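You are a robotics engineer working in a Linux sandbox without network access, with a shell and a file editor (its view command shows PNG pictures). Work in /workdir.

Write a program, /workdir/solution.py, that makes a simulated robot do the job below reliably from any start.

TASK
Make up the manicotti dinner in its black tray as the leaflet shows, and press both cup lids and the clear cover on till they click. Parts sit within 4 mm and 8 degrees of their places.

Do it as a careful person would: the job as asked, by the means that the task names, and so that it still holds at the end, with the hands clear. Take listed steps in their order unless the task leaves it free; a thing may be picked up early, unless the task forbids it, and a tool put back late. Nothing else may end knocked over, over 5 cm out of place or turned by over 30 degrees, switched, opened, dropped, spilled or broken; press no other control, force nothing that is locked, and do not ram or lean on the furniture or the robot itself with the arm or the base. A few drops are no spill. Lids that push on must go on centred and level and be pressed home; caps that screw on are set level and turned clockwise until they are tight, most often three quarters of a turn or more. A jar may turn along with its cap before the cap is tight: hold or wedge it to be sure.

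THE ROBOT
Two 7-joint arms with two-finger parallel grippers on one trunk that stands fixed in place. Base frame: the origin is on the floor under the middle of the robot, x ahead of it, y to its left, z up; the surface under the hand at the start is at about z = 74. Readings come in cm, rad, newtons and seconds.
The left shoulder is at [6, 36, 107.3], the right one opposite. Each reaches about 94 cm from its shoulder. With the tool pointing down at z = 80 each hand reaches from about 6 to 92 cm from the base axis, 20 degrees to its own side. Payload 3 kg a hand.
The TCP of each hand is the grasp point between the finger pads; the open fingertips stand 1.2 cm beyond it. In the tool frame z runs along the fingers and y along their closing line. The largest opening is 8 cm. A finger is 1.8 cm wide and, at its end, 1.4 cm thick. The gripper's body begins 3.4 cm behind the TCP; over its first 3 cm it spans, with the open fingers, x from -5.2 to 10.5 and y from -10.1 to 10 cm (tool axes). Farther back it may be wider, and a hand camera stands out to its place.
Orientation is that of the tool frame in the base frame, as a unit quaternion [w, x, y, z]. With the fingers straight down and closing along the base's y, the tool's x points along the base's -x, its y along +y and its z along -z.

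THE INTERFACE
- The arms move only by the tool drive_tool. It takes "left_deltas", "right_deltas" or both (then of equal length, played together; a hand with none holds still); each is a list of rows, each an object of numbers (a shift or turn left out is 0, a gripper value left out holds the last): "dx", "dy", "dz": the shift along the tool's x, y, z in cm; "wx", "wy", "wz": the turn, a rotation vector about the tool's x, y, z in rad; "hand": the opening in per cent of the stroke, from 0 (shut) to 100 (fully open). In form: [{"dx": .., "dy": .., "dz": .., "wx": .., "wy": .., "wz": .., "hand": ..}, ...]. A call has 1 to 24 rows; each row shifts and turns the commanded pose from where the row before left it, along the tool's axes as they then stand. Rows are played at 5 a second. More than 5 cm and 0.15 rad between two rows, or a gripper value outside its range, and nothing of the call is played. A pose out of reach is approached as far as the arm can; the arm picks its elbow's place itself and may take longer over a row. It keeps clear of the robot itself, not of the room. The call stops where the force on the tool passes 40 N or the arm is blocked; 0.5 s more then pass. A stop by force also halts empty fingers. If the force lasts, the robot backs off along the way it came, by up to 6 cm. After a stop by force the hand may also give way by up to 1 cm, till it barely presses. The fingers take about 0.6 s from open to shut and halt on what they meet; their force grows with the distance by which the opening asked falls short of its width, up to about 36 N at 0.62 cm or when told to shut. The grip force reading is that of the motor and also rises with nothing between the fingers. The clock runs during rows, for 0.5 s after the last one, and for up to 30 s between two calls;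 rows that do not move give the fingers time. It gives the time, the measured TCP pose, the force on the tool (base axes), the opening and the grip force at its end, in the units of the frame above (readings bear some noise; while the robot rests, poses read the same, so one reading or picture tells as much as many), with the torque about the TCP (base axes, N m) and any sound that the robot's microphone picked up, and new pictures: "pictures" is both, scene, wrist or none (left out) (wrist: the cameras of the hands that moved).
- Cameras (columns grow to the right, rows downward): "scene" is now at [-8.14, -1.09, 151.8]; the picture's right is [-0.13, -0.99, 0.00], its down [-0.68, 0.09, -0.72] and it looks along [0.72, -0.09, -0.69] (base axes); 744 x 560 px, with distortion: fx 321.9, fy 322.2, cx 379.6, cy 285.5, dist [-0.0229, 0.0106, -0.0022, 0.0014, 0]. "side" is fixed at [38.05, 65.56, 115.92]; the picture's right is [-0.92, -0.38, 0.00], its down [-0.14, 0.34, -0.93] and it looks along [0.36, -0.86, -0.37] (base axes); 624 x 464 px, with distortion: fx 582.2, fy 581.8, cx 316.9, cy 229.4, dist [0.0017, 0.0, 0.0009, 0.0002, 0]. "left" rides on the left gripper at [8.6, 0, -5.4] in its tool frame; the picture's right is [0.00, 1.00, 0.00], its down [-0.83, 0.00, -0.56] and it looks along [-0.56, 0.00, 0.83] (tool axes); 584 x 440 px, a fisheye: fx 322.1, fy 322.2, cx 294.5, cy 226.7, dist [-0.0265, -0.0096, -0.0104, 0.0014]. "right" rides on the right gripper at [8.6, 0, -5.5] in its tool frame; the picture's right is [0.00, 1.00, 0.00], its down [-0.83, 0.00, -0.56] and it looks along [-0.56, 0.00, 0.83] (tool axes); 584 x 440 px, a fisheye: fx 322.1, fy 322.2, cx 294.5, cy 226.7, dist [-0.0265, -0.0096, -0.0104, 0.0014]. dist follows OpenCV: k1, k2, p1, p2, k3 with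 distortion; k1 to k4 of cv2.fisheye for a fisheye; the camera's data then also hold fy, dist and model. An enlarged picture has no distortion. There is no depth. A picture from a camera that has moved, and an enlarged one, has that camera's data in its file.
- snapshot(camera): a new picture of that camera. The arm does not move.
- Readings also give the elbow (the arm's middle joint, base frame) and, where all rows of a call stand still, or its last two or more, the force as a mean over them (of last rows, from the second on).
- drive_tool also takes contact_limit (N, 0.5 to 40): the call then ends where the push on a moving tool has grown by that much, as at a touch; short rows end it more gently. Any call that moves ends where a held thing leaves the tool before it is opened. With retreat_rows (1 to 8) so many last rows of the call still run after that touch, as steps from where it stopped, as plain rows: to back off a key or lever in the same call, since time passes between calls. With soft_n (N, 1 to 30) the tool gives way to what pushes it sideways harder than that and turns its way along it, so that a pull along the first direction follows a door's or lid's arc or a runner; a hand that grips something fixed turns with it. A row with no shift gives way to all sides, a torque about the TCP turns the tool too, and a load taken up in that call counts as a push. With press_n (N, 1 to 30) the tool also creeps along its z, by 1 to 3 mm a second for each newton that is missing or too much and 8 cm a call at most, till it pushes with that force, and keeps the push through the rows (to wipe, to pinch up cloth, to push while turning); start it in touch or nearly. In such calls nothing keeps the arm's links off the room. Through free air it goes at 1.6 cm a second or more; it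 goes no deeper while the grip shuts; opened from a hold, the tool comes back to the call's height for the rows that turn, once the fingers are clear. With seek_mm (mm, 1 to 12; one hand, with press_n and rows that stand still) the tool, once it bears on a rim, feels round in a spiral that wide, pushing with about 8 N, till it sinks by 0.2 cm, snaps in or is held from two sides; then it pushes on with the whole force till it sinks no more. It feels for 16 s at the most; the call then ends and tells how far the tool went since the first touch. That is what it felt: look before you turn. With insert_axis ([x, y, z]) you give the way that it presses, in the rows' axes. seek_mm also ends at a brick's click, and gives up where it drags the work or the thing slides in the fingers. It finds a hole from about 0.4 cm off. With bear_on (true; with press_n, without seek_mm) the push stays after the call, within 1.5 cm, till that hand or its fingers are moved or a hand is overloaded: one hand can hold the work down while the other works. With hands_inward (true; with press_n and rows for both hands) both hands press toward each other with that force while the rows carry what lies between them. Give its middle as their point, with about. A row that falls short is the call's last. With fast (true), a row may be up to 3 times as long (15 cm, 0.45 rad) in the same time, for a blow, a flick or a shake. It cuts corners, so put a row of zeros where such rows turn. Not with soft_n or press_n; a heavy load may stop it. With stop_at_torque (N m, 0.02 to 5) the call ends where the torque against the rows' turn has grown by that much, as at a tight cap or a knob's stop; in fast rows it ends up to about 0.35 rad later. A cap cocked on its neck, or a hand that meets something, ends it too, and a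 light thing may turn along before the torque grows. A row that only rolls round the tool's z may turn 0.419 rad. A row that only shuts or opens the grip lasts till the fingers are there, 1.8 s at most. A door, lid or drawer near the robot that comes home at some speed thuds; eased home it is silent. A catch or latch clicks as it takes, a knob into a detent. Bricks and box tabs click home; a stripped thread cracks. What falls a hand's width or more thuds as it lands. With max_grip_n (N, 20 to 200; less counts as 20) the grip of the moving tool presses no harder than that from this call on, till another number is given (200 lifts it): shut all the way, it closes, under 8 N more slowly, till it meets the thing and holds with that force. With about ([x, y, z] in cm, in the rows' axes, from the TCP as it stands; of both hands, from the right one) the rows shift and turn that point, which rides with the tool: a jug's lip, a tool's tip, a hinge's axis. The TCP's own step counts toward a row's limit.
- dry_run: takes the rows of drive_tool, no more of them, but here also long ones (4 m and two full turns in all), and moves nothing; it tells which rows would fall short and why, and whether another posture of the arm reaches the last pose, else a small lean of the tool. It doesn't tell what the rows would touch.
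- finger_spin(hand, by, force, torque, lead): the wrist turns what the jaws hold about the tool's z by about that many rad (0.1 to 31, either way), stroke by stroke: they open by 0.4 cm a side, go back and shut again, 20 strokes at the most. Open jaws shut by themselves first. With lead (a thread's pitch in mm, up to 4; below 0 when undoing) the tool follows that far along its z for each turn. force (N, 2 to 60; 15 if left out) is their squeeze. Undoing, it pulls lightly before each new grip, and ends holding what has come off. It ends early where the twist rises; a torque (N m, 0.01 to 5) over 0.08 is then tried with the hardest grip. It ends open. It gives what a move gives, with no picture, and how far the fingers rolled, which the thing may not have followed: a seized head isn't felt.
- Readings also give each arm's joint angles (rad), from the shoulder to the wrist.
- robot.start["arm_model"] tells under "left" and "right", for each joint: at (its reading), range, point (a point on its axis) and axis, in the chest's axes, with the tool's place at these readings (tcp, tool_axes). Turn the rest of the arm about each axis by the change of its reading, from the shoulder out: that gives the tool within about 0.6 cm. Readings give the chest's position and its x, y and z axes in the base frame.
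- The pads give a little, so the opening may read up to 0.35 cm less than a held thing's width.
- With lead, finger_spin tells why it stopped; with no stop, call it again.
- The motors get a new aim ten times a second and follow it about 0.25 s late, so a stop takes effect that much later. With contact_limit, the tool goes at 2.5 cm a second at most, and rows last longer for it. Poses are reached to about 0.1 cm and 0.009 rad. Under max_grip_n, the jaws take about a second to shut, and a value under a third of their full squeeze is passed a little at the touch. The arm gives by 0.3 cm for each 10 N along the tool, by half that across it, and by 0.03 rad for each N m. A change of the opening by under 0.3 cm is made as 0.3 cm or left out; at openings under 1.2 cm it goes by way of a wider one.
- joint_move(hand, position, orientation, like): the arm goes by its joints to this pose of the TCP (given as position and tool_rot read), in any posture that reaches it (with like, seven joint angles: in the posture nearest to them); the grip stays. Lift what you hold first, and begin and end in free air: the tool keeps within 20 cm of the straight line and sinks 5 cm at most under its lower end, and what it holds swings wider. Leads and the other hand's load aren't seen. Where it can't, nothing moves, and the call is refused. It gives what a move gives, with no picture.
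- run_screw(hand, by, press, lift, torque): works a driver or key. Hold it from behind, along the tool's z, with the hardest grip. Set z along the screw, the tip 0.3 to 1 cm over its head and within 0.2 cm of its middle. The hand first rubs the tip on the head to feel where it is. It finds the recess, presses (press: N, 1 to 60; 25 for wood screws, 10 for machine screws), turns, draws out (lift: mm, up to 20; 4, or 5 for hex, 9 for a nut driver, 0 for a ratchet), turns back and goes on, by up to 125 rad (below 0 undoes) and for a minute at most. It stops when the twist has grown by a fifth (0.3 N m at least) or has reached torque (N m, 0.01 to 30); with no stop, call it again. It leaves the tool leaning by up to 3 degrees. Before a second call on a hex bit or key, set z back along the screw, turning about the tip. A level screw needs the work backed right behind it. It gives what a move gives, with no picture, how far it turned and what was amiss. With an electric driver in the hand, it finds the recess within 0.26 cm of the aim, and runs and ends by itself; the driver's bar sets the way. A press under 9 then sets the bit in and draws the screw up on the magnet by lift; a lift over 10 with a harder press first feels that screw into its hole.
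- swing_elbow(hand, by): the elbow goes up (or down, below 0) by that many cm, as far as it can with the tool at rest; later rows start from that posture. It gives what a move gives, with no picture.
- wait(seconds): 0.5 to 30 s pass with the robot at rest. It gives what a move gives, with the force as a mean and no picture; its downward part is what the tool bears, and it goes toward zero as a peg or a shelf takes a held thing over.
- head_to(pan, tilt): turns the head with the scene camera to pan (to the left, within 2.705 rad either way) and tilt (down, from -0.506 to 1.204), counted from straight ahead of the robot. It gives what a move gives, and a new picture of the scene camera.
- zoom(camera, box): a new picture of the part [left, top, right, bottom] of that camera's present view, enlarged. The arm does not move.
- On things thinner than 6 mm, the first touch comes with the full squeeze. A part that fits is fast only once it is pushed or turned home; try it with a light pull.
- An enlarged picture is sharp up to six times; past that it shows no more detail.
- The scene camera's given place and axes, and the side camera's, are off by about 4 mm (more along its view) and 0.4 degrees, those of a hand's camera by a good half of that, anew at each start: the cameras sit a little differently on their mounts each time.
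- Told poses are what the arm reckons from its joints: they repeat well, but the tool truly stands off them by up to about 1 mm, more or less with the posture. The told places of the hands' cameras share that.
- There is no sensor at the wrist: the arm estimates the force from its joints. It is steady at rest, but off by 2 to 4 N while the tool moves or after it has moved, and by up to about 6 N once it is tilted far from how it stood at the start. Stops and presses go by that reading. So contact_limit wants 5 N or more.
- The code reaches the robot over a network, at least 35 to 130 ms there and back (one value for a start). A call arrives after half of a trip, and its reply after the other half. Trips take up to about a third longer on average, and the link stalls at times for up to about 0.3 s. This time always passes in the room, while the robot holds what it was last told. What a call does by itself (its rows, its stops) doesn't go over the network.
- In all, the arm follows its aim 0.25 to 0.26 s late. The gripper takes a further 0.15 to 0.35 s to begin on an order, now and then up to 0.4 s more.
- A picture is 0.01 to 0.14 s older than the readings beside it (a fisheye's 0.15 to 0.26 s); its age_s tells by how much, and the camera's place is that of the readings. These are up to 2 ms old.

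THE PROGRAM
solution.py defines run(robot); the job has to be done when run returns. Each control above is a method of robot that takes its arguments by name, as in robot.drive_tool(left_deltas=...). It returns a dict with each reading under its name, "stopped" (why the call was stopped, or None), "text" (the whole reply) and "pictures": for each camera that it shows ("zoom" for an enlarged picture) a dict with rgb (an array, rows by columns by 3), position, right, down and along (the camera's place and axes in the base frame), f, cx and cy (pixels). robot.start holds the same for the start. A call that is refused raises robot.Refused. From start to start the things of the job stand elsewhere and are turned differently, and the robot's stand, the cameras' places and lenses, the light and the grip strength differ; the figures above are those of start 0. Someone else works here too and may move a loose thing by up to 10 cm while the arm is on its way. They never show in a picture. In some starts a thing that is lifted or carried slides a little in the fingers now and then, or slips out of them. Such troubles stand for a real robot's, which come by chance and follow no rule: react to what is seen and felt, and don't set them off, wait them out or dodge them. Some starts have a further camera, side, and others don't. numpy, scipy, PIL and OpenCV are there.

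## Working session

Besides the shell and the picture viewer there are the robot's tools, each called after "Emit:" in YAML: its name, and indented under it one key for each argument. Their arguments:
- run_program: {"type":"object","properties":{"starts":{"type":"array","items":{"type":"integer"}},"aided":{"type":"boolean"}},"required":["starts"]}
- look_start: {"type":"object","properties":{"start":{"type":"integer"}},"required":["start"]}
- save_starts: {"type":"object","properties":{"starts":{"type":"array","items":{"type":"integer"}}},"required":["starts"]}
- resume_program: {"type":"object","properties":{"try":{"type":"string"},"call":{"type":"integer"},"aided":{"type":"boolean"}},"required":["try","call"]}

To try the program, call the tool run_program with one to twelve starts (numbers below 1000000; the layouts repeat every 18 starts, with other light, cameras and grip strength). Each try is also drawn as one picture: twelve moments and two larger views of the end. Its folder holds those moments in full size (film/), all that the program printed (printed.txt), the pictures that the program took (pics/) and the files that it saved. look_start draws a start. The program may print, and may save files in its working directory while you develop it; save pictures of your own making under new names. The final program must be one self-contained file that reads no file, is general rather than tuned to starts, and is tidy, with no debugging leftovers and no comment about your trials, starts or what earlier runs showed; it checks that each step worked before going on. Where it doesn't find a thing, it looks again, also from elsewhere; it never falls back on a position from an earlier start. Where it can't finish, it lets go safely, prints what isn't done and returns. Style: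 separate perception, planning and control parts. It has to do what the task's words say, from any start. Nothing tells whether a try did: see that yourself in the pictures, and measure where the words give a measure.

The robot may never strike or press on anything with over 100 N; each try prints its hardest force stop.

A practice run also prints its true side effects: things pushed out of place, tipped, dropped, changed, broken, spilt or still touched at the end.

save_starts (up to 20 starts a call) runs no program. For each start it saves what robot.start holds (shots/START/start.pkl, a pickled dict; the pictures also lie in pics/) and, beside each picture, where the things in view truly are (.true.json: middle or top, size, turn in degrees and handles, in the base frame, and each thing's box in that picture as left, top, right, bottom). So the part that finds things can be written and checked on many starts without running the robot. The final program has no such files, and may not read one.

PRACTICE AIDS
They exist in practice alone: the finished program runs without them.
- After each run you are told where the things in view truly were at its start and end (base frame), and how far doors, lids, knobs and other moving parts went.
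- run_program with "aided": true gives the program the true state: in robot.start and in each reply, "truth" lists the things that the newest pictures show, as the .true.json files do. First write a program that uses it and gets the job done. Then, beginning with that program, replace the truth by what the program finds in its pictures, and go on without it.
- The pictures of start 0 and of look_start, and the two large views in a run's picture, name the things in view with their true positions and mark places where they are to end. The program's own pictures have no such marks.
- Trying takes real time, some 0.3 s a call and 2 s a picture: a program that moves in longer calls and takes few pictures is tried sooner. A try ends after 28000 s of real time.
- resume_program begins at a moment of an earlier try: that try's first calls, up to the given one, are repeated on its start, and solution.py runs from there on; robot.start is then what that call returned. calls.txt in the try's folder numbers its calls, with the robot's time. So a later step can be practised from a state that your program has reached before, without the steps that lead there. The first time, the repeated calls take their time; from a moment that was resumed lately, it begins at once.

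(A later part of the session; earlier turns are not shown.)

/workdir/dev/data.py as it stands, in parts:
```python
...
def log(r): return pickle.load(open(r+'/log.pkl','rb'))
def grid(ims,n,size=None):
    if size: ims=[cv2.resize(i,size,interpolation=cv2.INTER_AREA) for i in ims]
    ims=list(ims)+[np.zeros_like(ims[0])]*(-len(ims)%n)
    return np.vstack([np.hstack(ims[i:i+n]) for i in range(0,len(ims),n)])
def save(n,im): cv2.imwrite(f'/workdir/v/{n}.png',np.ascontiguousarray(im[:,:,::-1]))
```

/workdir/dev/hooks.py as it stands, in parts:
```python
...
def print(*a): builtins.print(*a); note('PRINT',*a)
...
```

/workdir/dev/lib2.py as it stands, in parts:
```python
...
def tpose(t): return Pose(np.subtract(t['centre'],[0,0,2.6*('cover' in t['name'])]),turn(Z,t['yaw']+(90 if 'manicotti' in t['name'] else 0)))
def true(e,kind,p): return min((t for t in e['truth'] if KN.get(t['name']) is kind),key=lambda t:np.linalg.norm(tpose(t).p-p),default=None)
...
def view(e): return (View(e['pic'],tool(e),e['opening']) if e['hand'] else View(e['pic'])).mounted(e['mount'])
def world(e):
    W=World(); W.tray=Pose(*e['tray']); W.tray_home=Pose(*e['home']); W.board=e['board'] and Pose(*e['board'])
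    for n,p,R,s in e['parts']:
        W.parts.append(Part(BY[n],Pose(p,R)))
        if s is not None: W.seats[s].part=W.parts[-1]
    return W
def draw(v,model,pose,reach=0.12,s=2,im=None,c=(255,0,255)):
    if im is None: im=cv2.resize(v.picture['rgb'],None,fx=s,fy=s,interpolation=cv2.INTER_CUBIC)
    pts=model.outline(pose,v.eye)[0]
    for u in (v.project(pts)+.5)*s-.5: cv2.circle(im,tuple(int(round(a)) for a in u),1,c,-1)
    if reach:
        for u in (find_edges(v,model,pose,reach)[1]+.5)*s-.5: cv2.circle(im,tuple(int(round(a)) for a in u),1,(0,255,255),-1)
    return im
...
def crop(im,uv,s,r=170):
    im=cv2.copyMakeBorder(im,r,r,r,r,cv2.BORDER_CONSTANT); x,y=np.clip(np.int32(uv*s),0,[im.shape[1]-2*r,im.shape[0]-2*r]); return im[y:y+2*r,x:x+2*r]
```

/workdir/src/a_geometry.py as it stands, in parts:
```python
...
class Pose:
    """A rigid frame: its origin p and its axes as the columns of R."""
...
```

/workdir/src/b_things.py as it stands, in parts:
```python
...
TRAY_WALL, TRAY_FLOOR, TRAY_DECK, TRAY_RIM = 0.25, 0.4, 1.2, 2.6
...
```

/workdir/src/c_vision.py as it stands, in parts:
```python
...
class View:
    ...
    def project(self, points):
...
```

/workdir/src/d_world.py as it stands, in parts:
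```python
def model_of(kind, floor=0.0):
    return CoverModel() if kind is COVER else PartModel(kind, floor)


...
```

```bash
cd /workdir && grep -h -A4 -E "MOVE (pesto|marinara)" runs/00[89]*/out.txt | grep -E "MOVE|gripped" | sed -E 's/.*MOVE ([a-z]+) cup ([a-z]+).*cost[^|]*\|([^|]*)\|.*/\1 \2 \3/' | paste - - | cut -c1-150 | grep gripped | head -30
cat > solution.py <<'E'
def run(robot):
    def show(tag,r): print(tag, r['time_s'], r['right_grip_width'], r['right_grasp_force'], r['right_wrist_force'], [l for l in r['text'].split('\n') if 'heard' in l or 'grip' in l and 'width' not in l])
    def hand(w,n=3,**k):
        r=robot.drive_tool(right_deltas=[{'hand':100*w/8}]+[{}]*n,**k); show('ask %.2f'%w,r); return r
    show('start',robot.start)
    for w in (5.2,5.1,5.05,5.0,4.95,4.9,4.85,4.8,4.7,4.6):
        hand(5.7,max_grip_n=20)
        hand(w)
        show('   wait',robot.wait(seconds=3))
    hand(5.7); hand(0)
    for i in range(3): show('   wait',robot.wait(seconds=3))
E
```

```text
pesto right  [60.74  8.72 78.77] yaw 0 pitch -0 room 2.00 reach 9.6 	[239 362s]   gripped 4.8 [-0.1  -0.02 -0.02]
marinara right  [60.47 18.31 78.81] yaw 15 pitch 0 room 2.00 reach 3.4 	[263 395s]   gripped 4.87 [-0.01  0.08 -0.07]
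marinara right  [ 81.49 -23.62  78.17] yaw 15 pitch 0 room 2.00 reach 3.8 	[287 427s]   gripped 4.8 [ 0.    0.   -0.03]
marinara right  [ 81.56 -23.47  78.12] yaw 15 pitch 0 room 1.78 reach 3.8 	[319 462s]   gripped 4.8 [-0.04 -0.01 -0.06]
pesto right  [68.45 12.01 78.8 ] yaw -0 pitch 4 room 2.00 reach 2.6 	[289 448s]   gripped 4.86 [0.01 0.04 0.01]
marinara right  [66.31 21.39 78.97] yaw 45 pitch 15 room 2.00 reach 1.7 	[311 481s]   gripped 4.86 [-0.02 -0.02  0.01]
pesto right  [64.69 17.7  78.83] yaw 15 pitch 4 room 2.00 reach 1.9 	[293 441s]   gripped 4.56 [0.08 0.02 0.03]
[420 649s]   gripped 4.77 [-0.12  0.01  0.  ]	marinara right  [64.25 19.74 78.88] yaw 30 pitch 8 room 2.00 reach 2.2 
[442 680s]   gripped 4.82 [-0.04  0.01  0.03]	pesto right  [60.23 10.94 78.79] yaw 0 pitch -0 room 2.00 reach 8.5 
[273 422s]   gripped 4.56 [ 0.01 -0.    0.03]	pesto right  [ 74.22 -22.99  77.52] yaw 45 pitch -7 room 1.37 reach 8.3 
pesto right  [63.61 15.77 78.79] yaw 0 pitch -0 room 2.00 reach 2.8 	[325 530s]   gripped 4.86 [-0.03  0.03 -0.02]
marinara right  [63.31 25.39 78.95] yaw 45 pitch 15 room 2.00 reach 1.0 	[347 564s]   gripped 4.83 [-0.01 -0.03 -0.08]
pesto right  [61.7  13.74 78.79] yaw 0 pitch -0 room 2.00 reach 5.6 	[268 405s]   gripped 4.88 [ 0.02  0.03 -0.05]
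marinara right  [63.62 23.17 78.95] yaw 30 pitch 15 room 2.00 reach 2.2 	[290 437s]   gripped 4.84 [ 0.01 -0.03  0.06]
pesto right  [60.12 14.94 78.79] yaw 0 pitch -0 room 2.00 reach 5.9 	[300 482s]   gripped 4.83 [-0.08 -0.   -0.01]
marinara right  [60.42 24.53 78.93] yaw 30 pitch 12 room 2.00 reach 2.5 	[322 516s]   gripped 4.81 [ 0.02 -0.02  0.09]
pesto right  [67.13 12.6  78.8 ] yaw 0 pitch -0 room 2.00 reach 2.2 	[286 447s]   gripped 4.88 [ 0.01  0.03 -0.04]
marinara right  [65.75 22.11 78.95] yaw 45 pitch 15 room 2.00 reach 1.6 	[308 479s]   gripped 4.85 [-0.03 -0.   -0.07]
pesto right  [67.48 12.52 78.79] yaw 0 pitch -0 room 2.00 reach 2.0 	[292 436s]   gripped 4.64 [-0.1   0.08  0.11]
marinara right  [64.87 21.74 78.94] yaw 45 pitch 15 room 2.00 reach 2.5 	[325 481s]   gripped 4.83 [ 0.04 -0.02 -0.03]
pesto right  [60.89 14.75 78.77] yaw 0 pitch -0 room 2.00 reach 5.5 	[266 423s]   gripped 4.62 [ 0.09 -0.03  0.02]
marinara right  [62.27 24.23 78.91] yaw 45 pitch 12 room 2.00 reach 1.7 	[291 460s]   gripped 4.69 [-0.1  -0.05 -0.03]
```

Emit:
resume_program:
  try: "009_start18"
  call: 272

```text
start 18: the program ran to its end; ended at 507 s after 35 calls; force stops 0; side effects: dinner cup is still touched; picture: runs/010_start18/film.png
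truly, at the start (base frame, cm): frozen cheese manicotti middle [80.3, 22.8, 76.6], turned -89.0 degrees; frozen spinach manicotti middle [79.9, 12.4, 76.6], turned -96.0 degrees; frozen cheese manicotti middle [80.1, 17.6, 76.6], turned -90.0 degrees; frozen spinach manicotti middle [79.7, 7.2, 76.6], turned -94.0 degrees; frozen meatball middle [69.0, 22.3, 76.9], turned -92.0 degrees; frozen meatball middle [69.3, 15.5, 76.9], turned -42.0 degrees; frozen meatball middle [68.5, 8.7, 76.9], turned 8.0 degrees; marinara portion cup middle [60.6, 20.6, 77.0], turned -92.0 degrees; pesto portion cup middle [60.3, 11.0, 77.0], turned -92.0 degrees; portion cup lid middle [62.2, -15.4, 74.5], turned -86.0 degrees; portion cup lid middle [63.3, -24.5, 74.5], turned -93.0 degrees; dome cover middle [71.5, -44.2, 76.6], turned 6.0 degrees; prep board middle [72.2, 15.3, 74.6], turned -92.0 degrees; dinner tray middle [77.6, -14.0, 75.3], turned -90.0 degrees
truly, at the end (base frame, cm): frozen cheese manicotti middle [80.1, -3.8, 75.8], turned -90.0 degrees; frozen spinach manicotti middle [80.1, -8.5, 75.8], turned -90.0 degrees; frozen cheese manicotti middle [80.1, -13.0, 75.8], turned -89.0 degrees; frozen spinach manicotti middle [80.0, -17.6, 75.8], turned -90.0 degrees; frozen meatball middle [72.2, -4.6, 76.1], turned -123.0 degrees; frozen meatball middle [72.1, -10.8, 76.2], turned -39.0 degrees; frozen meatball middle [72.2, -16.8, 76.1], turned 23.0 degrees; marinara portion cup middle [60.6, 20.6, 77.0], turned -92.0 degrees; pesto portion cup middle [60.3, 11.0, 77.0], turned -92.0 degrees; portion cup lid middle [62.2, -15.4, 74.5], turned -86.0 degrees; portion cup lid middle [63.3, -24.5, 74.5], turned -93.0 degrees; dome cover middle [71.5, -44.2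, 76.6], turned 6.0 degrees; prep board middle [72.2, 15.3, 74.6], turned -92.0 degrees; dinner tray middle [77.6, -14.1, 75.3], turned -90.0 degrees
start 419.9 6.91 0.0 [0.8, -0.5, -0.5] []
ask 5.70 421.9 5.74 0.0 [1.0, -0.6, -0.6] []
ask 5.20 423.5 5.18 1.1 [0.8, -0.5, -0.5] []
   wait 427.1 5.18 0.7 [0.9, -0.5, -0.6] []
ask 5.70 428.9 5.67 0.0 [0.9, -0.4, -0.5] []
ask 5.10 431.2 5.08 4.5 [1.0, -0.6, -0.4] []
   wait 434.8 5.08 3.9 [0.8, -0.4, -0.4] []
ask 5.70 436.6 5.67 0.0 [0.9, -0.5, -0.5] []
ask 5.05 438.7 5.08 4.1 [0.9, -0.5, -0.5] []
   wait 442.3 5.08 4.3 [0.8, -0.4, -0.5] []
ask 5.70 444.1 5.67 0.0 [0.8, -0.5, -0.4] []
ask 5.00 446.1 5.08 4.2 [0.8, -0.7, -0.5] []
   wait 449.7 5.08 3.9 [0.9, -0.7, -0.6] []
ask 5.70 451.5 5.67 0.0 [0.9, -0.5, -0.4] []
ask 4.95 453.1 4.99 7.8 [0.9, -0.5, -0.5] []
   wait 456.6 4.99 8.0 [0.8, -0.5, -0.5] []
ask 5.70 458.2 5.7 0.0 [0.8, -0.6, -0.4] []
ask 4.90 460.1 5.02 5.7 [0.8, -0.5, -0.5] []
   wait 463.7 5.02 6.2 [0.8, -0.6, -0.5] []
ask 5.70 465.3 5.74 0.1 [0.8, -0.6, -0.6] []
ask 4.85 467.1 5.02 7.0 [1.0, -0.4, -0.4] []
   wait 470.6 5.02 7.6 [0.9, -0.5, -0.4] []
ask 5.70 472.2 5.7 0.1 [0.7, -0.6, -0.6] []
ask 4.80 474.0 4.96 10.9 [0.8, -0.6, -0.5] []
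   wait 477.6 4.96 11.2 [0.8, -0.6, -0.5] []
ask 5.70 479.2 5.74 0.2 [0.8, -0.5, -0.5] []
ask 4.70 481.2 4.9 13.3 [0.8, -0.7, -0.6] []
   wait 484.8 4.9 13.4 [0.9, -0.6, -0.5] []
ask 5.70 486.4 5.7 0.1 [0.9, -0.5, -0.6] []
ask 4.60 488.4 4.8 16.1 [0.8, -0.6, -0.4] []
   wait 492.0 4.8 15.9 [0.8, -0.5, -0.5] []
ask 5.70 493.8 5.7 0.1 [0.9, -0.5, -0.5] []
ask 0.00 496.2 4.77 16.9 [0.8, -0.7, -0.5] []
   wait 499.8 4.77 16.5 [0.8, -0.6, -0.5] []
   wait 503.4 4.77 16.1 [0.8, -0.6, -0.6] []
   wait 507.0 4.77 17.0 [0.8, -0.5, -0.5] []
```

```bash
cd /workdir && grep -v "loose" runs/009_start19/out.txt | cut -c1-230 | sed -n 1,75p
```

```text
[15 22s] calibrate [ 76.21 -12.88  74.01] 0.09 [0.07 0.23 1.78] [-0.2   0.13  0.15] q0.21
[25 40s] calibrate [ 76.83 -12.8   74.  ] -0.01 [ 0.46 -0.76 -0.22] [-0.39 -0.13  0.18] q0.47
[25 40s] calibrate [ 76.6  -12.67  74.  ] 0.34 [-0.31  0.51  0.09] [-0.27 -0.15  0.08] q0.97
[33 56s]   see close_in 14 spinach manicotti 11.0 True [84.22  7.25 76.54] -2 moved [ 1.6  -1.48 -0.01] ERR [ 0.52 -0.05 -0.06] yaw -0.3 tilt 0.0/0 BIG
[33 56s]   see close_in 14 spinach manicotti 0 False [82.61 13.94 76.55] -3 moved [0. 0. 0.] ERR [-1.09  1.44 -0.05] yaw 0.8 tilt 0.0/0 BIG
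[36 59s]   see close_in 15 spinach manicotti 3.0 True [84.26  7.24 76.57] -2 moved [ 0.04 -0.01  0.02] ERR [ 0.56 -0.06 -0.03] yaw -0.3 tilt 0.0/0 BIG
[36 59s]   see close_in 15 spinach manicotti 0 False [82.61 13.94 76.55] -3 moved [0. 0. 0.] ERR [-1.09  1.44 -0.05] yaw 0.8 tilt 0.0/0 BIG
[36 59s] MOVE spinach manicotti left -> slot 2 cost 3.5 | [81.06  7.37 77.5 ] yaw -2 pitch 15 room 2.00 reach 4.1 | [75.97 -7.02 76.68] yaw 0 pitch 15 room 2.00 reach 1.8
[39 65s]   felt [ 0.01 -0.02  0.08] 0.19 [-0.2, -0.9, 0.0]
[40 67s]   gripped 2.63 [ 0.04 -0.09  0.06]
[43 72s]   held 16 [ 0.06 -0.08 -0.08] 0.8 q0.94 ERR [0.51 0.01 0.16] yaw 0.3 tilt 0.1/0 BIG
[43 72s]   tray False [0. 0. 0.] 0.00
[45 75s]    drive_tool {'contact_limit': 5} [76.08, -6.95, 77.55] [0.1, -0.1, 0.4] stopped in row 7 (left hand): the force on the tool changed by as much as was asked; the c []
[45 75s]   felt [ 0.03 -0.05  1.19] 0.16 [0.1, -0.1, 0.4]
[47 78s]    drive_tool {'contact_limit': 5} [76.23, -6.89, 77.56] [-0.2, -0.8, 0.0] stopped in row 5 (left hand): the force on the tool changed by as much as was asked; the c []
[47 78s]   felt [-0.02  0.01  1.2 ] 0.22 [-0.2, -0.8, 0.0]
[49 80s]    drive_tool {'contact_limit': 5} [75.85, -6.93, 77.54] [0.2, 0.6, 0.5] stopped in row 4 (left hand): the force on the tool changed by as much as was asked; the c []
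[49 80s]   felt [-0.   -0.03  1.18] 0.16 [0.2, 0.6, 0.5]
[51 83s]    drive_tool {'contact_limit': 5} [76.07, -6.65, 77.54] [-1.2, 0.3, 0.6] stopped in row 5 (left hand): the force on the tool changed by as much as was asked; the c []
[51 83s]   felt [0.02 0.05 1.18] 0.16 [-1.2, 0.3, 0.6]
[53 85s]    drive_tool {'contact_limit': 5} [76.01, -7.13, 77.52] [-1.3, 0.6, -0.2] stopped in row 4 (left hand): the force on the tool changed by as much as was asked; the c []
[53 85s]   felt [-0.04 -0.03  1.16] 0.14 [-1.3, 0.6, -0.2]
[59 91s]   tray False [0. 0. 0.] 0.00
[59 91s]   see check 17 spinach manicotti 3.0 True [79.18 -7.17 76.57] 0 moved [ 0.01 -0.16  0.82] ERR [ 0.48  0.03 -0.03] yaw 0.4 tilt 0.0/0 BIG
[59 91s]   checked False off [ 0.01 -0.16  0.82] click False
[63 103s]   see close_in 18 spinach manicotti 11.0 True [78.19 -7.18 76.99] -0 moved [-0.98 -0.02  0.41] ERR [-0.51  0.02  0.39] yaw -0.0 tilt 1.1/0 BIG
[66 105s]   see close_in 19 spinach manicotti 3.0 True [78.2  -7.19 77.03] 0 moved [ 0.01 -0.01  0.04] ERR [-0.5   0.01  0.43] yaw 0.1 tilt 0.8/0 BIG
[66 105s] MOVE spinach manicotti right -> slot 4 cost 0.1 | [78.22 -7.19 77.83] yaw 0 pitch -1 room 2.00 reach 2.2 | [ 79.23 -16.2   76.55] yaw 0 pitch 0 room 2.00 reach 4.1
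[69 112s]   felt [-0.06  0.05 -0.16] 0.20 [1.7, 2.5, 0.7]
[70 113s]   gripped 2.59 [-0.05  0.06 -0.16]
[73 117s]   held 20 [-0.04 -0.06  0.1 ] 0.3 q0.81 ERR [-0.42 -0.03  0.26] yaw -0.1 tilt 0.5/1 BIG
[73 117s]   tray False [0. 0. 0.] 0.00
[75 120s]    drive_tool {'contact_limit': 5} [79.17, -16.15, 77.66] [0.2, 0.8, 1.4] stopped in row 6 (right hand): the force on the tool changed by as much as was asked; the  []
[75 120s]   felt [-0.01 -0.    1.26] 0.33 [0.2, 0.8, 1.4]
[77 122s]    drive_tool {'contact_limit': 5} [79.42, -16.15, 77.67] [1.4, 1.2, 1.1] stopped in row 4 (right hand): the force on the tool changed by as much as was asked; the  []
[77 122s]   felt [ 0.04 -0.    1.27] 0.37 [1.4, 1.2, 1.1]
[79 125s]    drive_tool {'contact_limit': 5} [78.98, -16.16, 77.69] [2.2, 1.3, 1.1] stopped in row 4 (right hand): the force on the tool changed by as much as was asked; the  []
[79 125s]   felt [-0.   -0.01  1.29] 0.51 [2.2, 1.3, 1.1]
[81 127s]    drive_tool {'contact_limit': 5} [79.21, -15.91, 77.68] [1.4, 2.0, 1.6] stopped in row 4 (right hand): the force on the tool changed by as much as was asked; the  []
[81 127s]   felt [0.03 0.04 1.28] 0.24 [1.4, 2.0, 1.6]
[83 130s]    drive_tool {'contact_limit': 5} [79.16, -16.34, 77.67] [1.9, 1.3, 2.7] stopped in row 3 (right hand): the force on the tool changed by as much as was asked; the  []
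[83 130s]   felt [-0.03  0.01  1.27] 0.37 [1.9, 1.3, 2.7]
[89 136s]   tray False [0. 0. 0.] 0.00
[89 136s]   see check 21 spinach manicotti 3.0 True [ 79.19 -16.39  77.01] 0 moved [-0.04 -0.19  1.26] ERR [-0.41 -0.09  0.41] yaw -0.5 tilt 0.3/0 BIG
[89 136s]   checked False off [-0.04 -0.19  1.26] click False
[92 138s]   see close_in 22 spinach manicotti 11.0 True [ 79.13 -16.36  77.12] 1 moved [-0.05  0.02  0.12] ERR [-0.47 -0.06  0.52] yaw -0.4 tilt 1.3/0 BIG
[95 141s]   see close_in 23 spinach manicotti 3.0 True [ 79.17 -16.38  77.02] 1 moved [ 0.03 -0.02 -0.1 ] ERR [-0.43 -0.08  0.42] yaw -0.4 tilt 0.6/0 BIG
[95 141s] MOVE spinach manicotti right -> slot 4 cost 0.1 | [ 79.17 -16.38  77.82] yaw 1 pitch -1 room 2.00 reach 4.2 | [ 79.23 -16.2   76.55] yaw 0 pitch 0 room 2.00 reach 4.1
[98 146s]   felt [-0.03  0.   -0.11] 0.08 [0.4, 1.1, 1.8]
[99 148s]   gripped 2.59 [-0.02  0.02 -0.02]
[102 150s]   held 24 [-0.04 -0.06  0.14] 0.3 q0.83 ERR [-0.43 -0.09  0.31] yaw -0.2 tilt 0.0/1 BIG
[102 150s]   tray False [0. 0. 0.] 0.00
[104 153s]    drive_tool {'contact_limit': 5} [79.21, -16.15, 77.78] [0.3, 0.7, 1.7] stopped in row 7 (right hand): the force on the tool changed by as much as was asked; the  []
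[104 153s]   felt [ 0.02 -0.01  1.34] 0.16 [0.3, 0.7, 1.7]
[106 156s]    drive_tool {'contact_limit': 5} [79.47, -16.12, 77.8] [-0.2, 1.0, 1.1] stopped in row 4 (right hand): the force on the tool changed by as much as was asked; the  []
[106 156s]   felt [0.08 0.02 1.36] 0.12 [-0.2, 1.0, 1.1]
[108 158s]    drive_tool {'contact_limit': 5} [78.93, -16.12, 77.82] [2.2, 0.6, 3.6] stopped in row 4 (right hand): the force on the tool changed by as much as was asked; the  []
[108 158s]   felt [-0.06  0.02  1.38] 0.37 [2.2, 0.6, 3.6]
[110 160s]    drive_tool {'contact_limit': 5} [79.2, -16.01, 77.76] [0.8, -0.6, 2.4] stopped in row 4 (right hand): the force on the tool changed by as much as was asked; the  []
[110 160s]   felt [ 0.02 -0.07  1.32] 0.12 [0.8, -0.6, 2.4]
[112 163s]    drive_tool {'contact_limit': 5} [79.17, -16.29, 77.79] [0.5, 0.6, 2.0] stopped in row 4 (right hand): the force on the tool changed by as much as was asked; the  []
[112 163s]   felt [-0.02  0.05  1.35] 0.12 [0.5, 0.6, 2.0]
[118 169s]   tray False [0. 0. 0.] 0.00
[118 169s]   see check 25 spinach manicotti 3.0 True [ 79.21 -16.34  77.02] 0 moved [-0.02 -0.14  1.27] ERR [-0.49 -0.04  0.42] yaw -0.5 tilt 0.6/0 BIG
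[118 169s]   checked False off [-0.02 -0.14  1.27] click False
[121 171s]   see close_in 26 spinach manicotti 11.0 True [ 79.18 -16.33  77.14] 1 moved [-0.03  0.    0.12] ERR [-0.52 -0.03  0.54] yaw -0.4 tilt 1.2/0 BIG
[124 174s]   see close_in 27 spinach manicotti 3.0 True [ 79.19 -16.3   77.04] 1 moved [ 0.01  0.03 -0.1 ] ERR [-0.51 -0.    0.44] yaw -0.4 tilt 0.2/0 BIG
[124 174s] MOVE spinach manicotti right -> slot 4 cost 0.1 | [ 79.19 -16.3   77.84] yaw 1 pitch -0 room 2.00 reach 4.3 | [ 79.23 -16.2   76.55] yaw 0 pitch 0 room 2.00 reach 4.1
[127 179s]   felt [ 0.03 -0.02 -0.05] 0.20 [-0.1, 0.9, 2.2]
[128 181s]   gripped 2.59 [ 0.03 -0.03 -0.04]
[131 184s]   held 28 [-0.03  0.01  0.16] 0.2 q0.79 ERR [-0.41  0.02  0.31] yaw 0.5 tilt 0.1/1 BIG
[131 184s]   tray False [0. 0. 0.] 0.00
[133 187s]    drive_tool {'contact_limit': 5} [79.25, -16.19, 77.8] [0.5, 0.9, 2.0] stopped in row 7 (right hand): the force on the tool changed by as much as was asked; the  []
[133 187s]   felt [0.05 0.02 1.34] 0.32 [0.5, 0.9, 2.0]
[135 189s]    drive_tool {'contact_limit': 5} [79.32, -16.26, 77.8] [0.6, 1.7, 3.0] stopped in row 4 (right hand): the force on the tool changed by as much as was asked; the  []
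```

```bash
cd /workdir && grep -h calibrate runs/00[89]*/out.txt | awk '{print $NF}' | paste - - - | tr '\n' ';'; echo; grep -v "loose \(clear\|cup\|mari\|pesto\|meat\)" runs/009_start17/out.txt | grep -n "" | awk -F: '/slipped/{f=1} f' | cut -c1-210 | head -70
```

```text
q0.97	q0.94	q1.00;q0.96	q0.94	q0.99;q0.96	q0.95	q0.97;q0.97	q0.96	q0.98;q0.97	q0.94	q0.97;q0.21	q0.47	q0.97;q0.97	q0.95	q0.97;q0.97	q0.95	q0.98;q0.97	q0.95	q0.97;q0.97	q0.95	q0.97;q0.96	q0.95	q0.97;q0.96	q0.96	q0.97;
39:[87 134s] PRINT cheese manicotti for the slot 3: the part slipped out of the fingers; looking again
40:[94 140s]   loose spinach manicotti [85.26 18.81 76.55] ERR [ 0.06  0.01 -0.05] yaw -0.1 tilt 0.0/0 
41:[94 140s]   loose cheese manicotti [83.75 23.76 76.55] ERR [ 0.15  0.06 -0.05] yaw 0.3 tilt 0.0/0 
42:[94 140s]   loose cheese manicotti [ 79.97 -17.55  75.76] ERR [ -3.63 -41.25  -0.84] yaw -19.9 tilt 0.0/0 BIG
43:[97 151s]   see close_in 28 cheese manicotti 11.0 True [ 80.08 -17.52  75.77] 0 moved [0.11 0.03 0.01] ERR [ -3.52 -41.22  -0.83] yaw -19.8 tilt 0.0/0 BIG
44:[100 153s]   see close_in 29 cheese manicotti 3.0 False [ 80.08 -17.52  75.77] 0 moved [0. 0. 0.] ERR [ -3.52 -41.22  -0.83] yaw -19.8 tilt 0.0/0 BIG
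45:[100 153s] PRINT cheese manicotti for the slot 3: it isn't where it was; looking again
46:[106 159s]   loose spinach manicotti [85.26 18.8  76.55] ERR [ 0.06  0.   -0.05] yaw -0.1 tilt 0.0/0 
47:[106 159s]   loose cheese manicotti [83.74 23.75 76.55] ERR [ 0.14  0.05 -0.05] yaw 0.3 tilt 0.0/0 
48:[106 159s]   loose cheese manicotti [ 79.97 -17.56  75.76] ERR [ -3.63 -41.26  -0.84] yaw -19.9 tilt 0.0/0 BIG
49:[109 168s]   see close_in 34 cheese manicotti 11.0 True [ 80.08 -17.53  75.77] 0 moved [0.11 0.03 0.  ] ERR [ -3.52 -41.23  -0.83] yaw -19.8 tilt 0.0/0 BIG
50:[112 170s]   see close_in 35 cheese manicotti 3.0 False [ 80.08 -17.53  75.77] 0 moved [0. 0. 0.] ERR [ -3.52 -41.23  -0.83] yaw -19.8 tilt 0.0/0 BIG
51:[112 170s] PRINT cheese manicotti for the slot 3: it isn't where it was; looking again
52:[118 176s]   loose spinach manicotti [85.26 18.8  76.55] ERR [ 0.06  0.   -0.05] yaw -0.1 tilt 0.0/0 
53:[118 176s]   loose cheese manicotti [83.74 23.75 76.55] ERR [ 0.14  0.05 -0.05] yaw 0.3 tilt 0.0/0 
54:[118 176s]   loose cheese manicotti [ 79.97 -17.56  75.76] ERR [ -3.63 -41.26  -0.84] yaw -19.9 tilt 0.0/0 BIG
55:[131 198s]   loose spinach manicotti [85.26 18.8  76.55] ERR [ 0.06  0.   -0.05] yaw -0.1 tilt 0.0/0 
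56:[131 198s]   loose cheese manicotti [83.74 23.75 76.55] ERR [ 0.14  0.05 -0.05] yaw 0.3 tilt 0.0/0 
57:[131 198s]   loose cheese manicotti [ 79.97 -17.56  75.76] ERR [ -3.63 -41.26  -0.84] yaw -19.9 tilt 0.0/0 BIG
58:[134 209s]   see close_in 44 cheese manicotti 11.0 True [ 80.06 -17.56  75.77] 0 moved [0.09 0.   0.01] ERR [ -3.54 -41.26  -0.83] yaw -19.8 tilt 0.0/0 BIG
59:[137 212s]   see close_in 45 cheese manicotti 3.0 False [ 80.06 -17.56  75.77] 0 moved [0. 0. 0.] ERR [ -3.54 -41.26  -0.83] yaw -19.8 tilt 0.0/0 BIG
60:[137 212s] PRINT cheese manicotti for the slot 3: it isn't where it was; looking again
61:[143 219s]   loose spinach manicotti [85.26 18.81 76.55] ERR [ 0.06  0.01 -0.05] yaw 0.1 tilt 0.0/0 
62:[143 219s]   loose cheese manicotti [83.75 23.75 76.55] ERR [ 0.15  0.05 -0.05] yaw 0.3 tilt 0.0/0 
63:[143 219s]   loose cheese manicotti [ 79.97 -17.56  75.76] ERR [ -3.63 -41.26  -0.84] yaw -19.9 tilt 0.0/0 BIG
64:[156 242s]   loose spinach manicotti [85.26 18.81 76.55] ERR [ 0.06  0.01 -0.05] yaw 0.1 tilt 0.0/0 
65:[156 242s]   loose cheese manicotti [83.75 23.75 76.55] ERR [ 0.15  0.05 -0.05] yaw 0.3 tilt 0.0/0 
66:[156 242s]   loose cheese manicotti [ 79.97 -17.56  75.76] ERR [ -3.63 -41.26  -0.84] yaw -19.9 tilt 0.0/0 BIG
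67:[159 253s]   see close_in 54 cheese manicotti 11.0 True [ 80.1  -17.54  75.76] 0 moved [ 0.13  0.02 -0.  ] ERR [ -3.5  -41.24  -0.84] yaw -19.8 tilt 0.0/0 BIG
68:[162 255s]   see close_in 55 cheese manicotti 3.0 False [ 80.1  -17.54  75.76] 0 moved [0. 0. 0.] ERR [ -3.5  -41.24  -0.84] yaw -19.8 tilt 0.0/0 BIG
69:[162 255s] PRINT cheese manicotti for the slot 3: it isn't where it was; looking again
70:[168 261s]   loose spinach manicotti [85.26 18.81 76.55] ERR [ 0.06  0.01 -0.05] yaw 0.1 tilt 0.0/0 
71:[168 261s]   loose cheese manicotti [83.75 23.75 76.55] ERR [ 0.15  0.05 -0.05] yaw 0.3 tilt 0.0/0 
72:[168 261s]   loose cheese manicotti [ 79.97 -17.56  75.76] ERR [ -3.63 -41.26  -0.84] yaw -19.9 tilt 0.0/0 BIG
73:[181 283s]   loose spinach manicotti [85.26 18.81 76.55] ERR [ 0.06  0.01 -0.05] yaw 0.1 tilt 0.0/0 
74:[181 283s]   loose cheese manicotti [83.75 23.75 76.55] ERR [ 0.15  0.05 -0.05] yaw 0.3 tilt 0.0/0 
75:[181 283s]   loose cheese manicotti [ 79.97 -17.56  75.76] ERR [ -3.63 -41.26  -0.84] yaw -19.9 tilt 0.0/0 BIG
76:[184 294s]   see close_in 64 cheese manicotti 11.0 True [ 80.08 -17.52  75.77] 0 moved [0.11 0.04 0.  ] ERR [ -3.52 -41.22  -0.83] yaw -19.8 tilt 0.0/0 BIG
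77:[187 296s]   see close_in 65 cheese manicotti 3.0 False [ 80.08 -17.52  75.77] 0 moved [0. 0. 0.] ERR [ -3.52 -41.22  -0.83] yaw -19.8 tilt 0.0/0 BIG
78:[187 296s] PRINT cheese manicotti for the slot 3: it isn't where it was; looking again
79:[193 302s]   loose spinach manicotti [85.26 18.8  76.55] ERR [ 0.06  0.   -0.05] yaw -0.1 tilt 0.0/0 
80:[193 302s]   loose cheese manicotti [83.75 23.75 76.55] ERR [ 0.15  0.05 -0.05] yaw 0.3 tilt 0.0/0 
81:[193 302s]   loose cheese manicotti [ 79.97 -17.56  75.76] ERR [ -3.63 -41.26  -0.84] yaw -19.9 tilt 0.0/0 BIG
82:[206 326s]   loose spinach manicotti [85.26 18.8  76.55] ERR [ 0.06  0.   -0.05] yaw -0.1 tilt 0.0/0 
83:[206 326s]   loose cheese manicotti [83.55 23.82 76.55] ERR [-0.05  0.12 -0.05] yaw 0.6 tilt 0.0/0 
84:[206 326s]   loose cheese manicotti [79.07 28.55 76.55] ERR [-0.03  0.05 -0.05] yaw 0.5 tilt 0.0/166 
85:[210 339s]   see close_in 74 cheese manicotti 11.0 True [83.64 23.78 76.55] 21 moved [ 0.08 -0.04 -0.  ] ERR [ 0.04  0.08 -0.05] yaw 0.7 tilt 0.0/0 
86:[213 342s]   see close_in 75 cheese manicotti 3.0 True [83.64 23.79 76.54] 21 moved [ 0.    0.01 -0.  ] ERR [ 0.04  0.09 -0.06] yaw 0.7 tilt 0.0/0 
87:[213 342s] MOVE cheese manicotti left -> slot 1 cost 6.8 | [80.65 22.66 77.45] yaw 21 pitch 12 room 0.69 reach 7.5 | [77.04 -3.78 76.67] yaw -0 pitch 12 room 0.43 reach 1.9
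88:[216 348s]   felt [ 0.04 -0.02 -0.05] 0.56 [0.3, -2.1, 1.8]
89:[217 350s]   gripped 2.64 [ 0.04 -0.03 -0.06]
90:[221 357s]   held 76 [ 0.    0.01 -0.  ] 0.1 q0.94 ERR [ 0.08  0.03 -0.04] yaw 0.0 tilt 0.0/1 
91:[221 357s]   tray True [ 0.07 -0.09  0.02] 0.24
92:[223 360s]    drive_tool {'contact_limit': 5} [76.93, -3.85, 77.4] [-0.1, 1.0, 2.6] stopped in row 8 (left hand): the force on the tool changed by as much as was asked; the c []
93:[223 360s]   felt [-0.07 -0.04  0.98] 0.21 [-0.1, 1.0, 2.6]
94:[225 362s]   felt [0.07 0.03 0.19] 0.20 [2.6, -1.8, 6.0]
95:[231 369s]   tray True [ 0.12  0.03 -0.02] 0.17
96:[231 369s]   see check 77 cheese manicotti 3.0 True [80.36 -3.65 75.74] -0 moved [0.1  0.02 0.02] ERR [-0.04  0.05 -0.06] yaw -0.1 tilt 0.0/0 
97:[231 369s]   checked False off [0.1  0.02 0.02] click False
98:[235 379s]   see close_in 78 cheese manicotti 11.0 True [80.38 -3.68 75.73] -0 moved [ 0.02 -0.03 -0.  ] ERR [-0.02  0.02 -0.07] yaw -0.4 tilt 0.0/0 
99:[238 381s]   see close_in 79 cheese manicotti 3.0 True [80.36 -3.65 75.74] -0 moved [-0.02  0.03  0.01] ERR [-0.04  0.05 -0.06] yaw -0.4 tilt 0.0/0 
100:[238 381s] MOVE cheese manicotti right -> slot 3 cost 2.5 | [77.16 -3.63 76.54] yaw -0 pitch 0 room 0.46 reach 1.8 | [ 77.06 -12.87  76.53] yaw 0 pitch -0 room 0.47 reach 5.2
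101:[241 388s]   felt [ 0.06 -0.05 -0.08] 0.26 [1.0, -0.1, 1.1]
102:[242 389s]   gripped 2.64 [ 0.07 -0.05 -0.04]
103:[245 393s]   held 80 [ 0.01  0.03 -0.06] 0.5 q0.96 ERR [ 0.05 -0.01 -0.  ] yaw -0.4 tilt 0.1/0 
104:[245 393s]   tray True [0.08 0.08 0.01] -0.06
105:[247 397s]   felt [ 0.04 -0.03  0.24] 0.23 [-1.7, -1.1, 4.0]
106:[253 403s]   tray True [0.09 0.05 0.01] -0.07
107:[253 403s]   see check 81 cheese manicotti 3.0 True [ 80.2  -12.89  75.78] -0 moved [-0.04 -0.03  0.02] ERR [-0.1   0.01 -0.02] yaw -0.3 tilt 0.0/0 
108:[253 403s]   checked True off [-0.04 -0.03  0.02] click False
```

```bash
cd /workdir && grep -v "loose \(clear\|cup\|mari\|pesto\|meat\)" runs/009_start20/out.txt | cut -c1-210 | head -52; echo ....; grep -v "loose \(clear\|cup\|mari\|pesto\|meat\)" runs/009_start18/out.txt | grep -B12 -A8 "no hand" | cut -c1-210 | head -40
```

```text
[15 23s] calibrate [ 77.61 -14.    74.  ] 0.17 [ 0.27 -0.1  -0.06] [ 0.13 -0.12 -0.  ] q0.97
[25 41s] calibrate [ 77.65 -13.99  74.  ] -0.16 [ 0.13 -0.04 -0.  ] [ 0.2  -0.27 -0.09] q0.95
[25 41s] calibrate [ 77.65 -13.99  74.  ] -0.16 [-0.04  0.3   0.69] [ 0.11  0.42 -0.14] q0.97
[30 46s]   loose spinach manicotti [83.39 13.33 76.55] ERR [ 0.19 -0.07 -0.05] yaw -0.4 tilt 0.0/0 
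[30 46s]   loose spinach manicotti [83.22 18.54 76.55] ERR [ 0.12 -0.06 -0.05] yaw -0.2 tilt 0.0/0 
[30 46s]   loose cheese manicotti [83.22 23.72 76.55] ERR [ 0.32 -0.08 -0.05] yaw -0.5 tilt 0.0/0 
[30 46s]   loose cheese manicotti [83.09 28.91 76.55] ERR [ 0.29 -0.09 -0.05] yaw -0.5 tilt 0.0/0 
[33 56s]   see close_in 14 spinach manicotti 11.0 True [83.29 13.36 76.54] 0 moved [-0.1   0.02 -0.01] ERR [ 0.09 -0.04 -0.06] yaw 0.3 tilt 0.0/0 
[36 59s]   see close_in 15 spinach manicotti 3.0 True [83.39 13.35 76.53] 0 moved [ 0.1  -0.01 -0.01] ERR [ 0.19 -0.05 -0.07] yaw 0.1 tilt 0.0/0 
[36 59s] MOVE spinach manicotti left -> slot 1 cost 5.5 | [79.79 13.34 77.43] yaw 0 pitch 12 room 1.24 reach 6.5 | [76.68 -3.73 76.65] yaw -0 pitch 12 room 0.45 reach 2.2
[39 65s]   felt [-0.06 -0.06  0.06] 0.13 [0.5, -0.5, -0.9]
[40 66s]   gripped 2.62 [-0.06 -0.07  0.06]
[43 72s]   held 16 [-0.17  0.02  0.12] 0.4 q0.93 ERR [ 0.25 -0.02 -0.05] yaw 0.2 tilt 0.0/0 
[43 72s]   tray True [-0.02 -0.03  0.03] 0.24
[45 75s]    drive_tool {'contact_limit': 5} [76.41, -3.75, 77.48] [0.2, 0.7, 0.0] stopped in row 8 (left hand): the force on the tool changed by as much as was asked; the c []
[45 75s]   felt [-0.02  0.02  0.97] 0.12 [0.2, 0.7, 0.0]
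[47 78s]   felt [-0.02 -0.01  0.15] 0.22 [0.8, 0.9, 2.1]
[53 84s]   tray True [0.06 0.06 0.  ] 0.23
[53 84s]   see check 17 spinach manicotti 3.0 True [80.3  -3.65 75.75] 1 moved [0.   0.02 0.01] ERR [ 0.1   0.05 -0.05] yaw 0.5 tilt 0.0/4 
[53 84s]   checked False off [0.   0.02 0.01] click False
[57 95s]   see close_in 18 spinach manicotti 11.0 True [80.41 -3.61 75.49] -0 moved [ 0.11  0.04 -0.26] ERR [ 0.21  0.09 -0.31] yaw -0.4 tilt 3.7/4 BIG
[57 95s] PRINT spinach manicotti for the slot 4: no hand can take it; looking again
[63 101s]   loose spinach manicotti [83.2  18.53 76.55] ERR [ 0.1  -0.07 -0.05] yaw -0.5 tilt 0.0/0 
[63 101s]   loose spinach manicotti [80.25 -3.71 75.75] ERR [ 0.05 -0.01 -0.05] yaw -0.1 tilt 0.0/4 
[63 101s]   loose cheese manicotti [83.21 23.72 76.55] ERR [ 0.31 -0.08 -0.05] yaw -0.5 tilt 0.0/0 
[63 101s]   loose cheese manicotti [83.09 28.91 76.55] ERR [ 0.29 -0.09 -0.05] yaw -0.4 tilt 0.0/0 
[66 112s]   see close_in 23 spinach manicotti 11.0 True [80.44 -3.6  75.5 ] -0 moved [ 0.19  0.11 -0.26] ERR [ 0.24  0.1  -0.3 ] yaw -0.3 tilt 3.2/4 BIG
[66 112s] PRINT spinach manicotti for the slot 4: no hand can take it; looking again
[72 119s]   loose spinach manicotti [83.19 18.54 76.55] ERR [ 0.09 -0.06 -0.05] yaw -0.2 tilt 0.0/0 
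[72 119s]   loose spinach manicotti [80.25 -3.71 75.75] ERR [ 0.05 -0.01 -0.05] yaw -0.1 tilt 0.0/4 
[72 119s]   loose cheese manicotti [83.21 23.72 76.55] ERR [ 0.31 -0.08 -0.05] yaw -0.5 tilt 0.0/0 
[72 119s]   loose cheese manicotti [83.09 28.91 76.55] ERR [ 0.29 -0.09 -0.05] yaw -0.5 tilt 0.0/0 
[75 129s]   see close_in 28 spinach manicotti 11.0 True [80.26 -3.62 75.58] -0 moved [ 0.01  0.09 -0.17] ERR [ 0.06  0.08 -0.22] yaw -0.3 tilt 4.4/4 
[75 129s] PRINT spinach manicotti for the slot 4: no hand can take it; looking again
[81 136s]   loose spinach manicotti [83.2  18.54 76.55] ERR [ 0.1  -0.06 -0.05] yaw -0.3 tilt 0.0/0 
[81 136s]   loose spinach manicotti [80.25 -3.71 75.75] ERR [ 0.05 -0.01 -0.05] yaw -0.1 tilt 0.0/4 
[81 136s]   loose cheese manicotti [83.21 23.72 76.55] ERR [ 0.31 -0.08 -0.05] yaw -0.5 tilt 0.0/0 
[81 136s]   loose cheese manicotti [83.09 28.91 76.55] ERR [ 0.29 -0.09 -0.05] yaw -0.5 tilt 0.0/0 
[84 147s]   see close_in 33 spinach manicotti 11.0 True [80.46 -3.6  75.48] -0 moved [ 0.21  0.12 -0.27] ERR [ 0.26  0.1  -0.32] yaw -0.2 tilt 3.0/4 BIG
[84 147s] PRINT spinach manicotti for the slot 4: no hand can take it; looking again
[90 155s]   loose spinach manicotti [83.2  18.53 76.55] ERR [ 0.1  -0.07 -0.05] yaw -0.2 tilt 0.0/0 
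[90 155s]   loose spinach manicotti [80.26 -3.71 75.75] ERR [ 0.06 -0.01 -0.05] yaw -0.2 tilt 0.0/4 
[90 155s]   loose cheese manicotti [83.22 23.72 76.55] ERR [ 0.32 -0.08 -0.05] yaw -0.5 tilt 0.0/0 
[90 155s]   loose cheese manicotti [83.09 28.91 76.55] ERR [ 0.29 -0.09 -0.05] yaw -0.4 tilt 0.0/0 
[93 166s]   see close_in 38 spinach manicotti 11.0 True [80.46 -3.62 75.48] -0 moved [ 0.2   0.09 -0.27] ERR [ 0.26  0.08 -0.32] yaw -0.3 tilt 3.2/4 BIG
[93 166s] PRINT spinach manicotti for the slot 4: no hand can take it; looking again
[99 172s]   loose spinach manicotti [83.2  18.53 76.55] ERR [ 0.1  -0.07 -0.05] yaw -0.3 tilt 0.0/0 
[99 172s]   loose spinach manicotti [80.26 -3.71 75.75] ERR [ 0.06 -0.01 -0.05] yaw -0.1 tilt 0.0/4 
[99 172s]   loose cheese manicotti [83.22 23.72 76.55] ERR [ 0.32 -0.08 -0.05] yaw -0.5 tilt 0.0/0 
[99 172s]   loose cheese manicotti [83.09 28.91 76.55] ERR [ 0.29 -0.09 -0.05] yaw -0.5 tilt 0.0/0 
[102 183s]   see close_in 43 spinach manicotti 11.0 True [80.63 -3.61 75.41] -0 moved [ 0.37  0.1  -0.34] ERR [ 0.43  0.09 -0.39] yaw -0.2 tilt 2.4/4 BIG
[102 183s] PRINT spinach manicotti for the slot 4: no hand can take it; looking again
....
[129 197s] MOVE spinach manicotti right -> slot 2 cost 2.2 | [74.96  7.29 77.41] yaw -3 pitch 12 room 2.00 reach 1.8 | [77.75 -8.42 76.65] yaw -0 pitch 12 room 0.48 reach 6.6
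[132 203s]   felt [ 0.01  0.   -0.02] 0.21 [0.4, -0.1, 0.1]
[133 205s]   gripped 2.64 [ 0.03  0.03 -0.06]
[136 210s]   held 33 [-0.13 -0.04 -0.07] 0.6 q0.92 ERR [ 0.2  -0.13 -0.09] yaw 0.2 tilt 0.1/0 
[136 210s]   tray True [ 0.06 -0.1   0.01] 0.06
[138 213s]    drive_tool {'contact_limit': 5} [77.66, -8.39, 77.29] [0.5, -0.3, -0.4] stopped in row 8 (right hand): the force on the tool changed by as much as was asked; the  []
[138 213s]   felt [0.03 0.05 0.97] 0.38 [0.5, -0.3, -0.4]
[140 216s]    drive_tool {'contact_limit': 5} [77.75, -8.54, 76.64] [1.7, -0.9, -2.6] stopped in row 6 (right hand): the force on the tool changed by as much as was asked; the  []
[140 216s]   felt [-0.08 -0.1   0.32] 0.45 [1.7, -0.9, -2.6]
[146 222s]   tray True [ 0.08 -0.08 -0.03] 0.03
[146 222s]   see check 34 spinach manicotti 3.0 True [80.94 -8.44 75.18] -0 moved [ 0.67  0.05 -0.54] ERR [ 0.74  0.06 -0.62] yaw -0.2 tilt 3.0/1 BIG
[146 222s]   checked False off [ 0.67  0.05 -0.54] click False
[146 222s] PRINT spinach manicotti for the slot 2: no hand can take it; looking again
[152 228s]   loose spinach manicotti [80.28 -8.57 75.72] ERR [ 0.08 -0.07 -0.08] yaw -0.1 tilt 0.0/1 
[152 228s]   loose cheese manicotti [80.52 22.75 76.55] ERR [ 0.22 -0.05 -0.05] yaw -0.2 tilt 0.0/0 
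[155 239s]   see close_in 39 spinach manicotti 11.0 True [80.23 -8.54 75.74] 0 moved [-0.06  0.03  0.02] ERR [ 0.03 -0.04 -0.06] yaw 0.1 tilt 0.0/1 
[159 248s]   see close_in 40 cheese manicotti 11.0 True [80.41 22.83 76.55] 1 moved [-0.11  0.08 -0.  ] ERR [ 0.11  0.03 -0.05] yaw -0.3 tilt 0.0/0 
[162 251s]   see close_in 41 cheese manicotti 3.0 True [80.4  22.85 76.55] 1 moved [-0.01  0.02 -0.  ] ERR [ 0.1   0.05 -0.05] yaw -0.2 tilt 0.0/0 
[162 251s] MOVE cheese manicotti left -> slot 1 cost 2.4 | [76.8  22.81 77.45] yaw 1 pitch 12 room 2.00 reach 11.7 | [76.68 -3.89 76.63] yaw -0 pitch 12 room 0.45 reach 2.1
[165 257s]   felt [-0.03 -0.02  0.  ] 0.36 [-0.2, 1.0, 0.9]
[166 258s]   gripped 2.6 [-0.03 -0.01  0.01]
```

```bash
cd /workdir && cat > /tmp/a1.py <<'E'
exec(open('/workdir/dev/lib2.py').read())
ims=[]
for r,i in (('009_start20',18),('009_start18',34)):
    L=log('/workdir/runs/'+r); e=L[i]; v=view(e); W=world(e)
    c=e['calls'][0]; part=W.parts[c[1]]; got=Pose(*c[5]); t=tpose(true(e,part.kind,got.p))
    m=model_of(part.kind,W.tray.p[2]+TRAY_DECK+0.1)
    a=draw(v,m,got,0.13,2); b=draw(v,m,Pose(t.p-[0,0,.05],t.R),0.3,2)
    ims+= [crop(a,v.project(got.p),2,300),crop(b,v.project(got.p),2,300)]
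save('a1',grid(ims,2))
E
cat dev/data.py; OPENBLAS_NUM_THREADS=1 timeout 300 python /tmp/a1.py
```

```text
import pickle,glob,numpy as np,cv2
RUNS=sorted(glob.glob('/workdir/runs/00[67]_start*'))
def log(r): return pickle.load(open(r+'/log.pkl','rb'))
def grid(ims,n,size=None):
    if size: ims=[cv2.resize(i,size,interpolation=cv2.INTER_AREA) for i in ims]
    ims=list(ims)+[np.zeros_like(ims[0])]*(-len(ims)%n)
    return np.vstack([np.hstack(ims[i:i+n]) for i in range(0,len(ims),n)])
def save(n,im): cv2.imwrite(f'/workdir/v/{n}.png',np.ascontiguousarray(im[:,:,::-1]))
```

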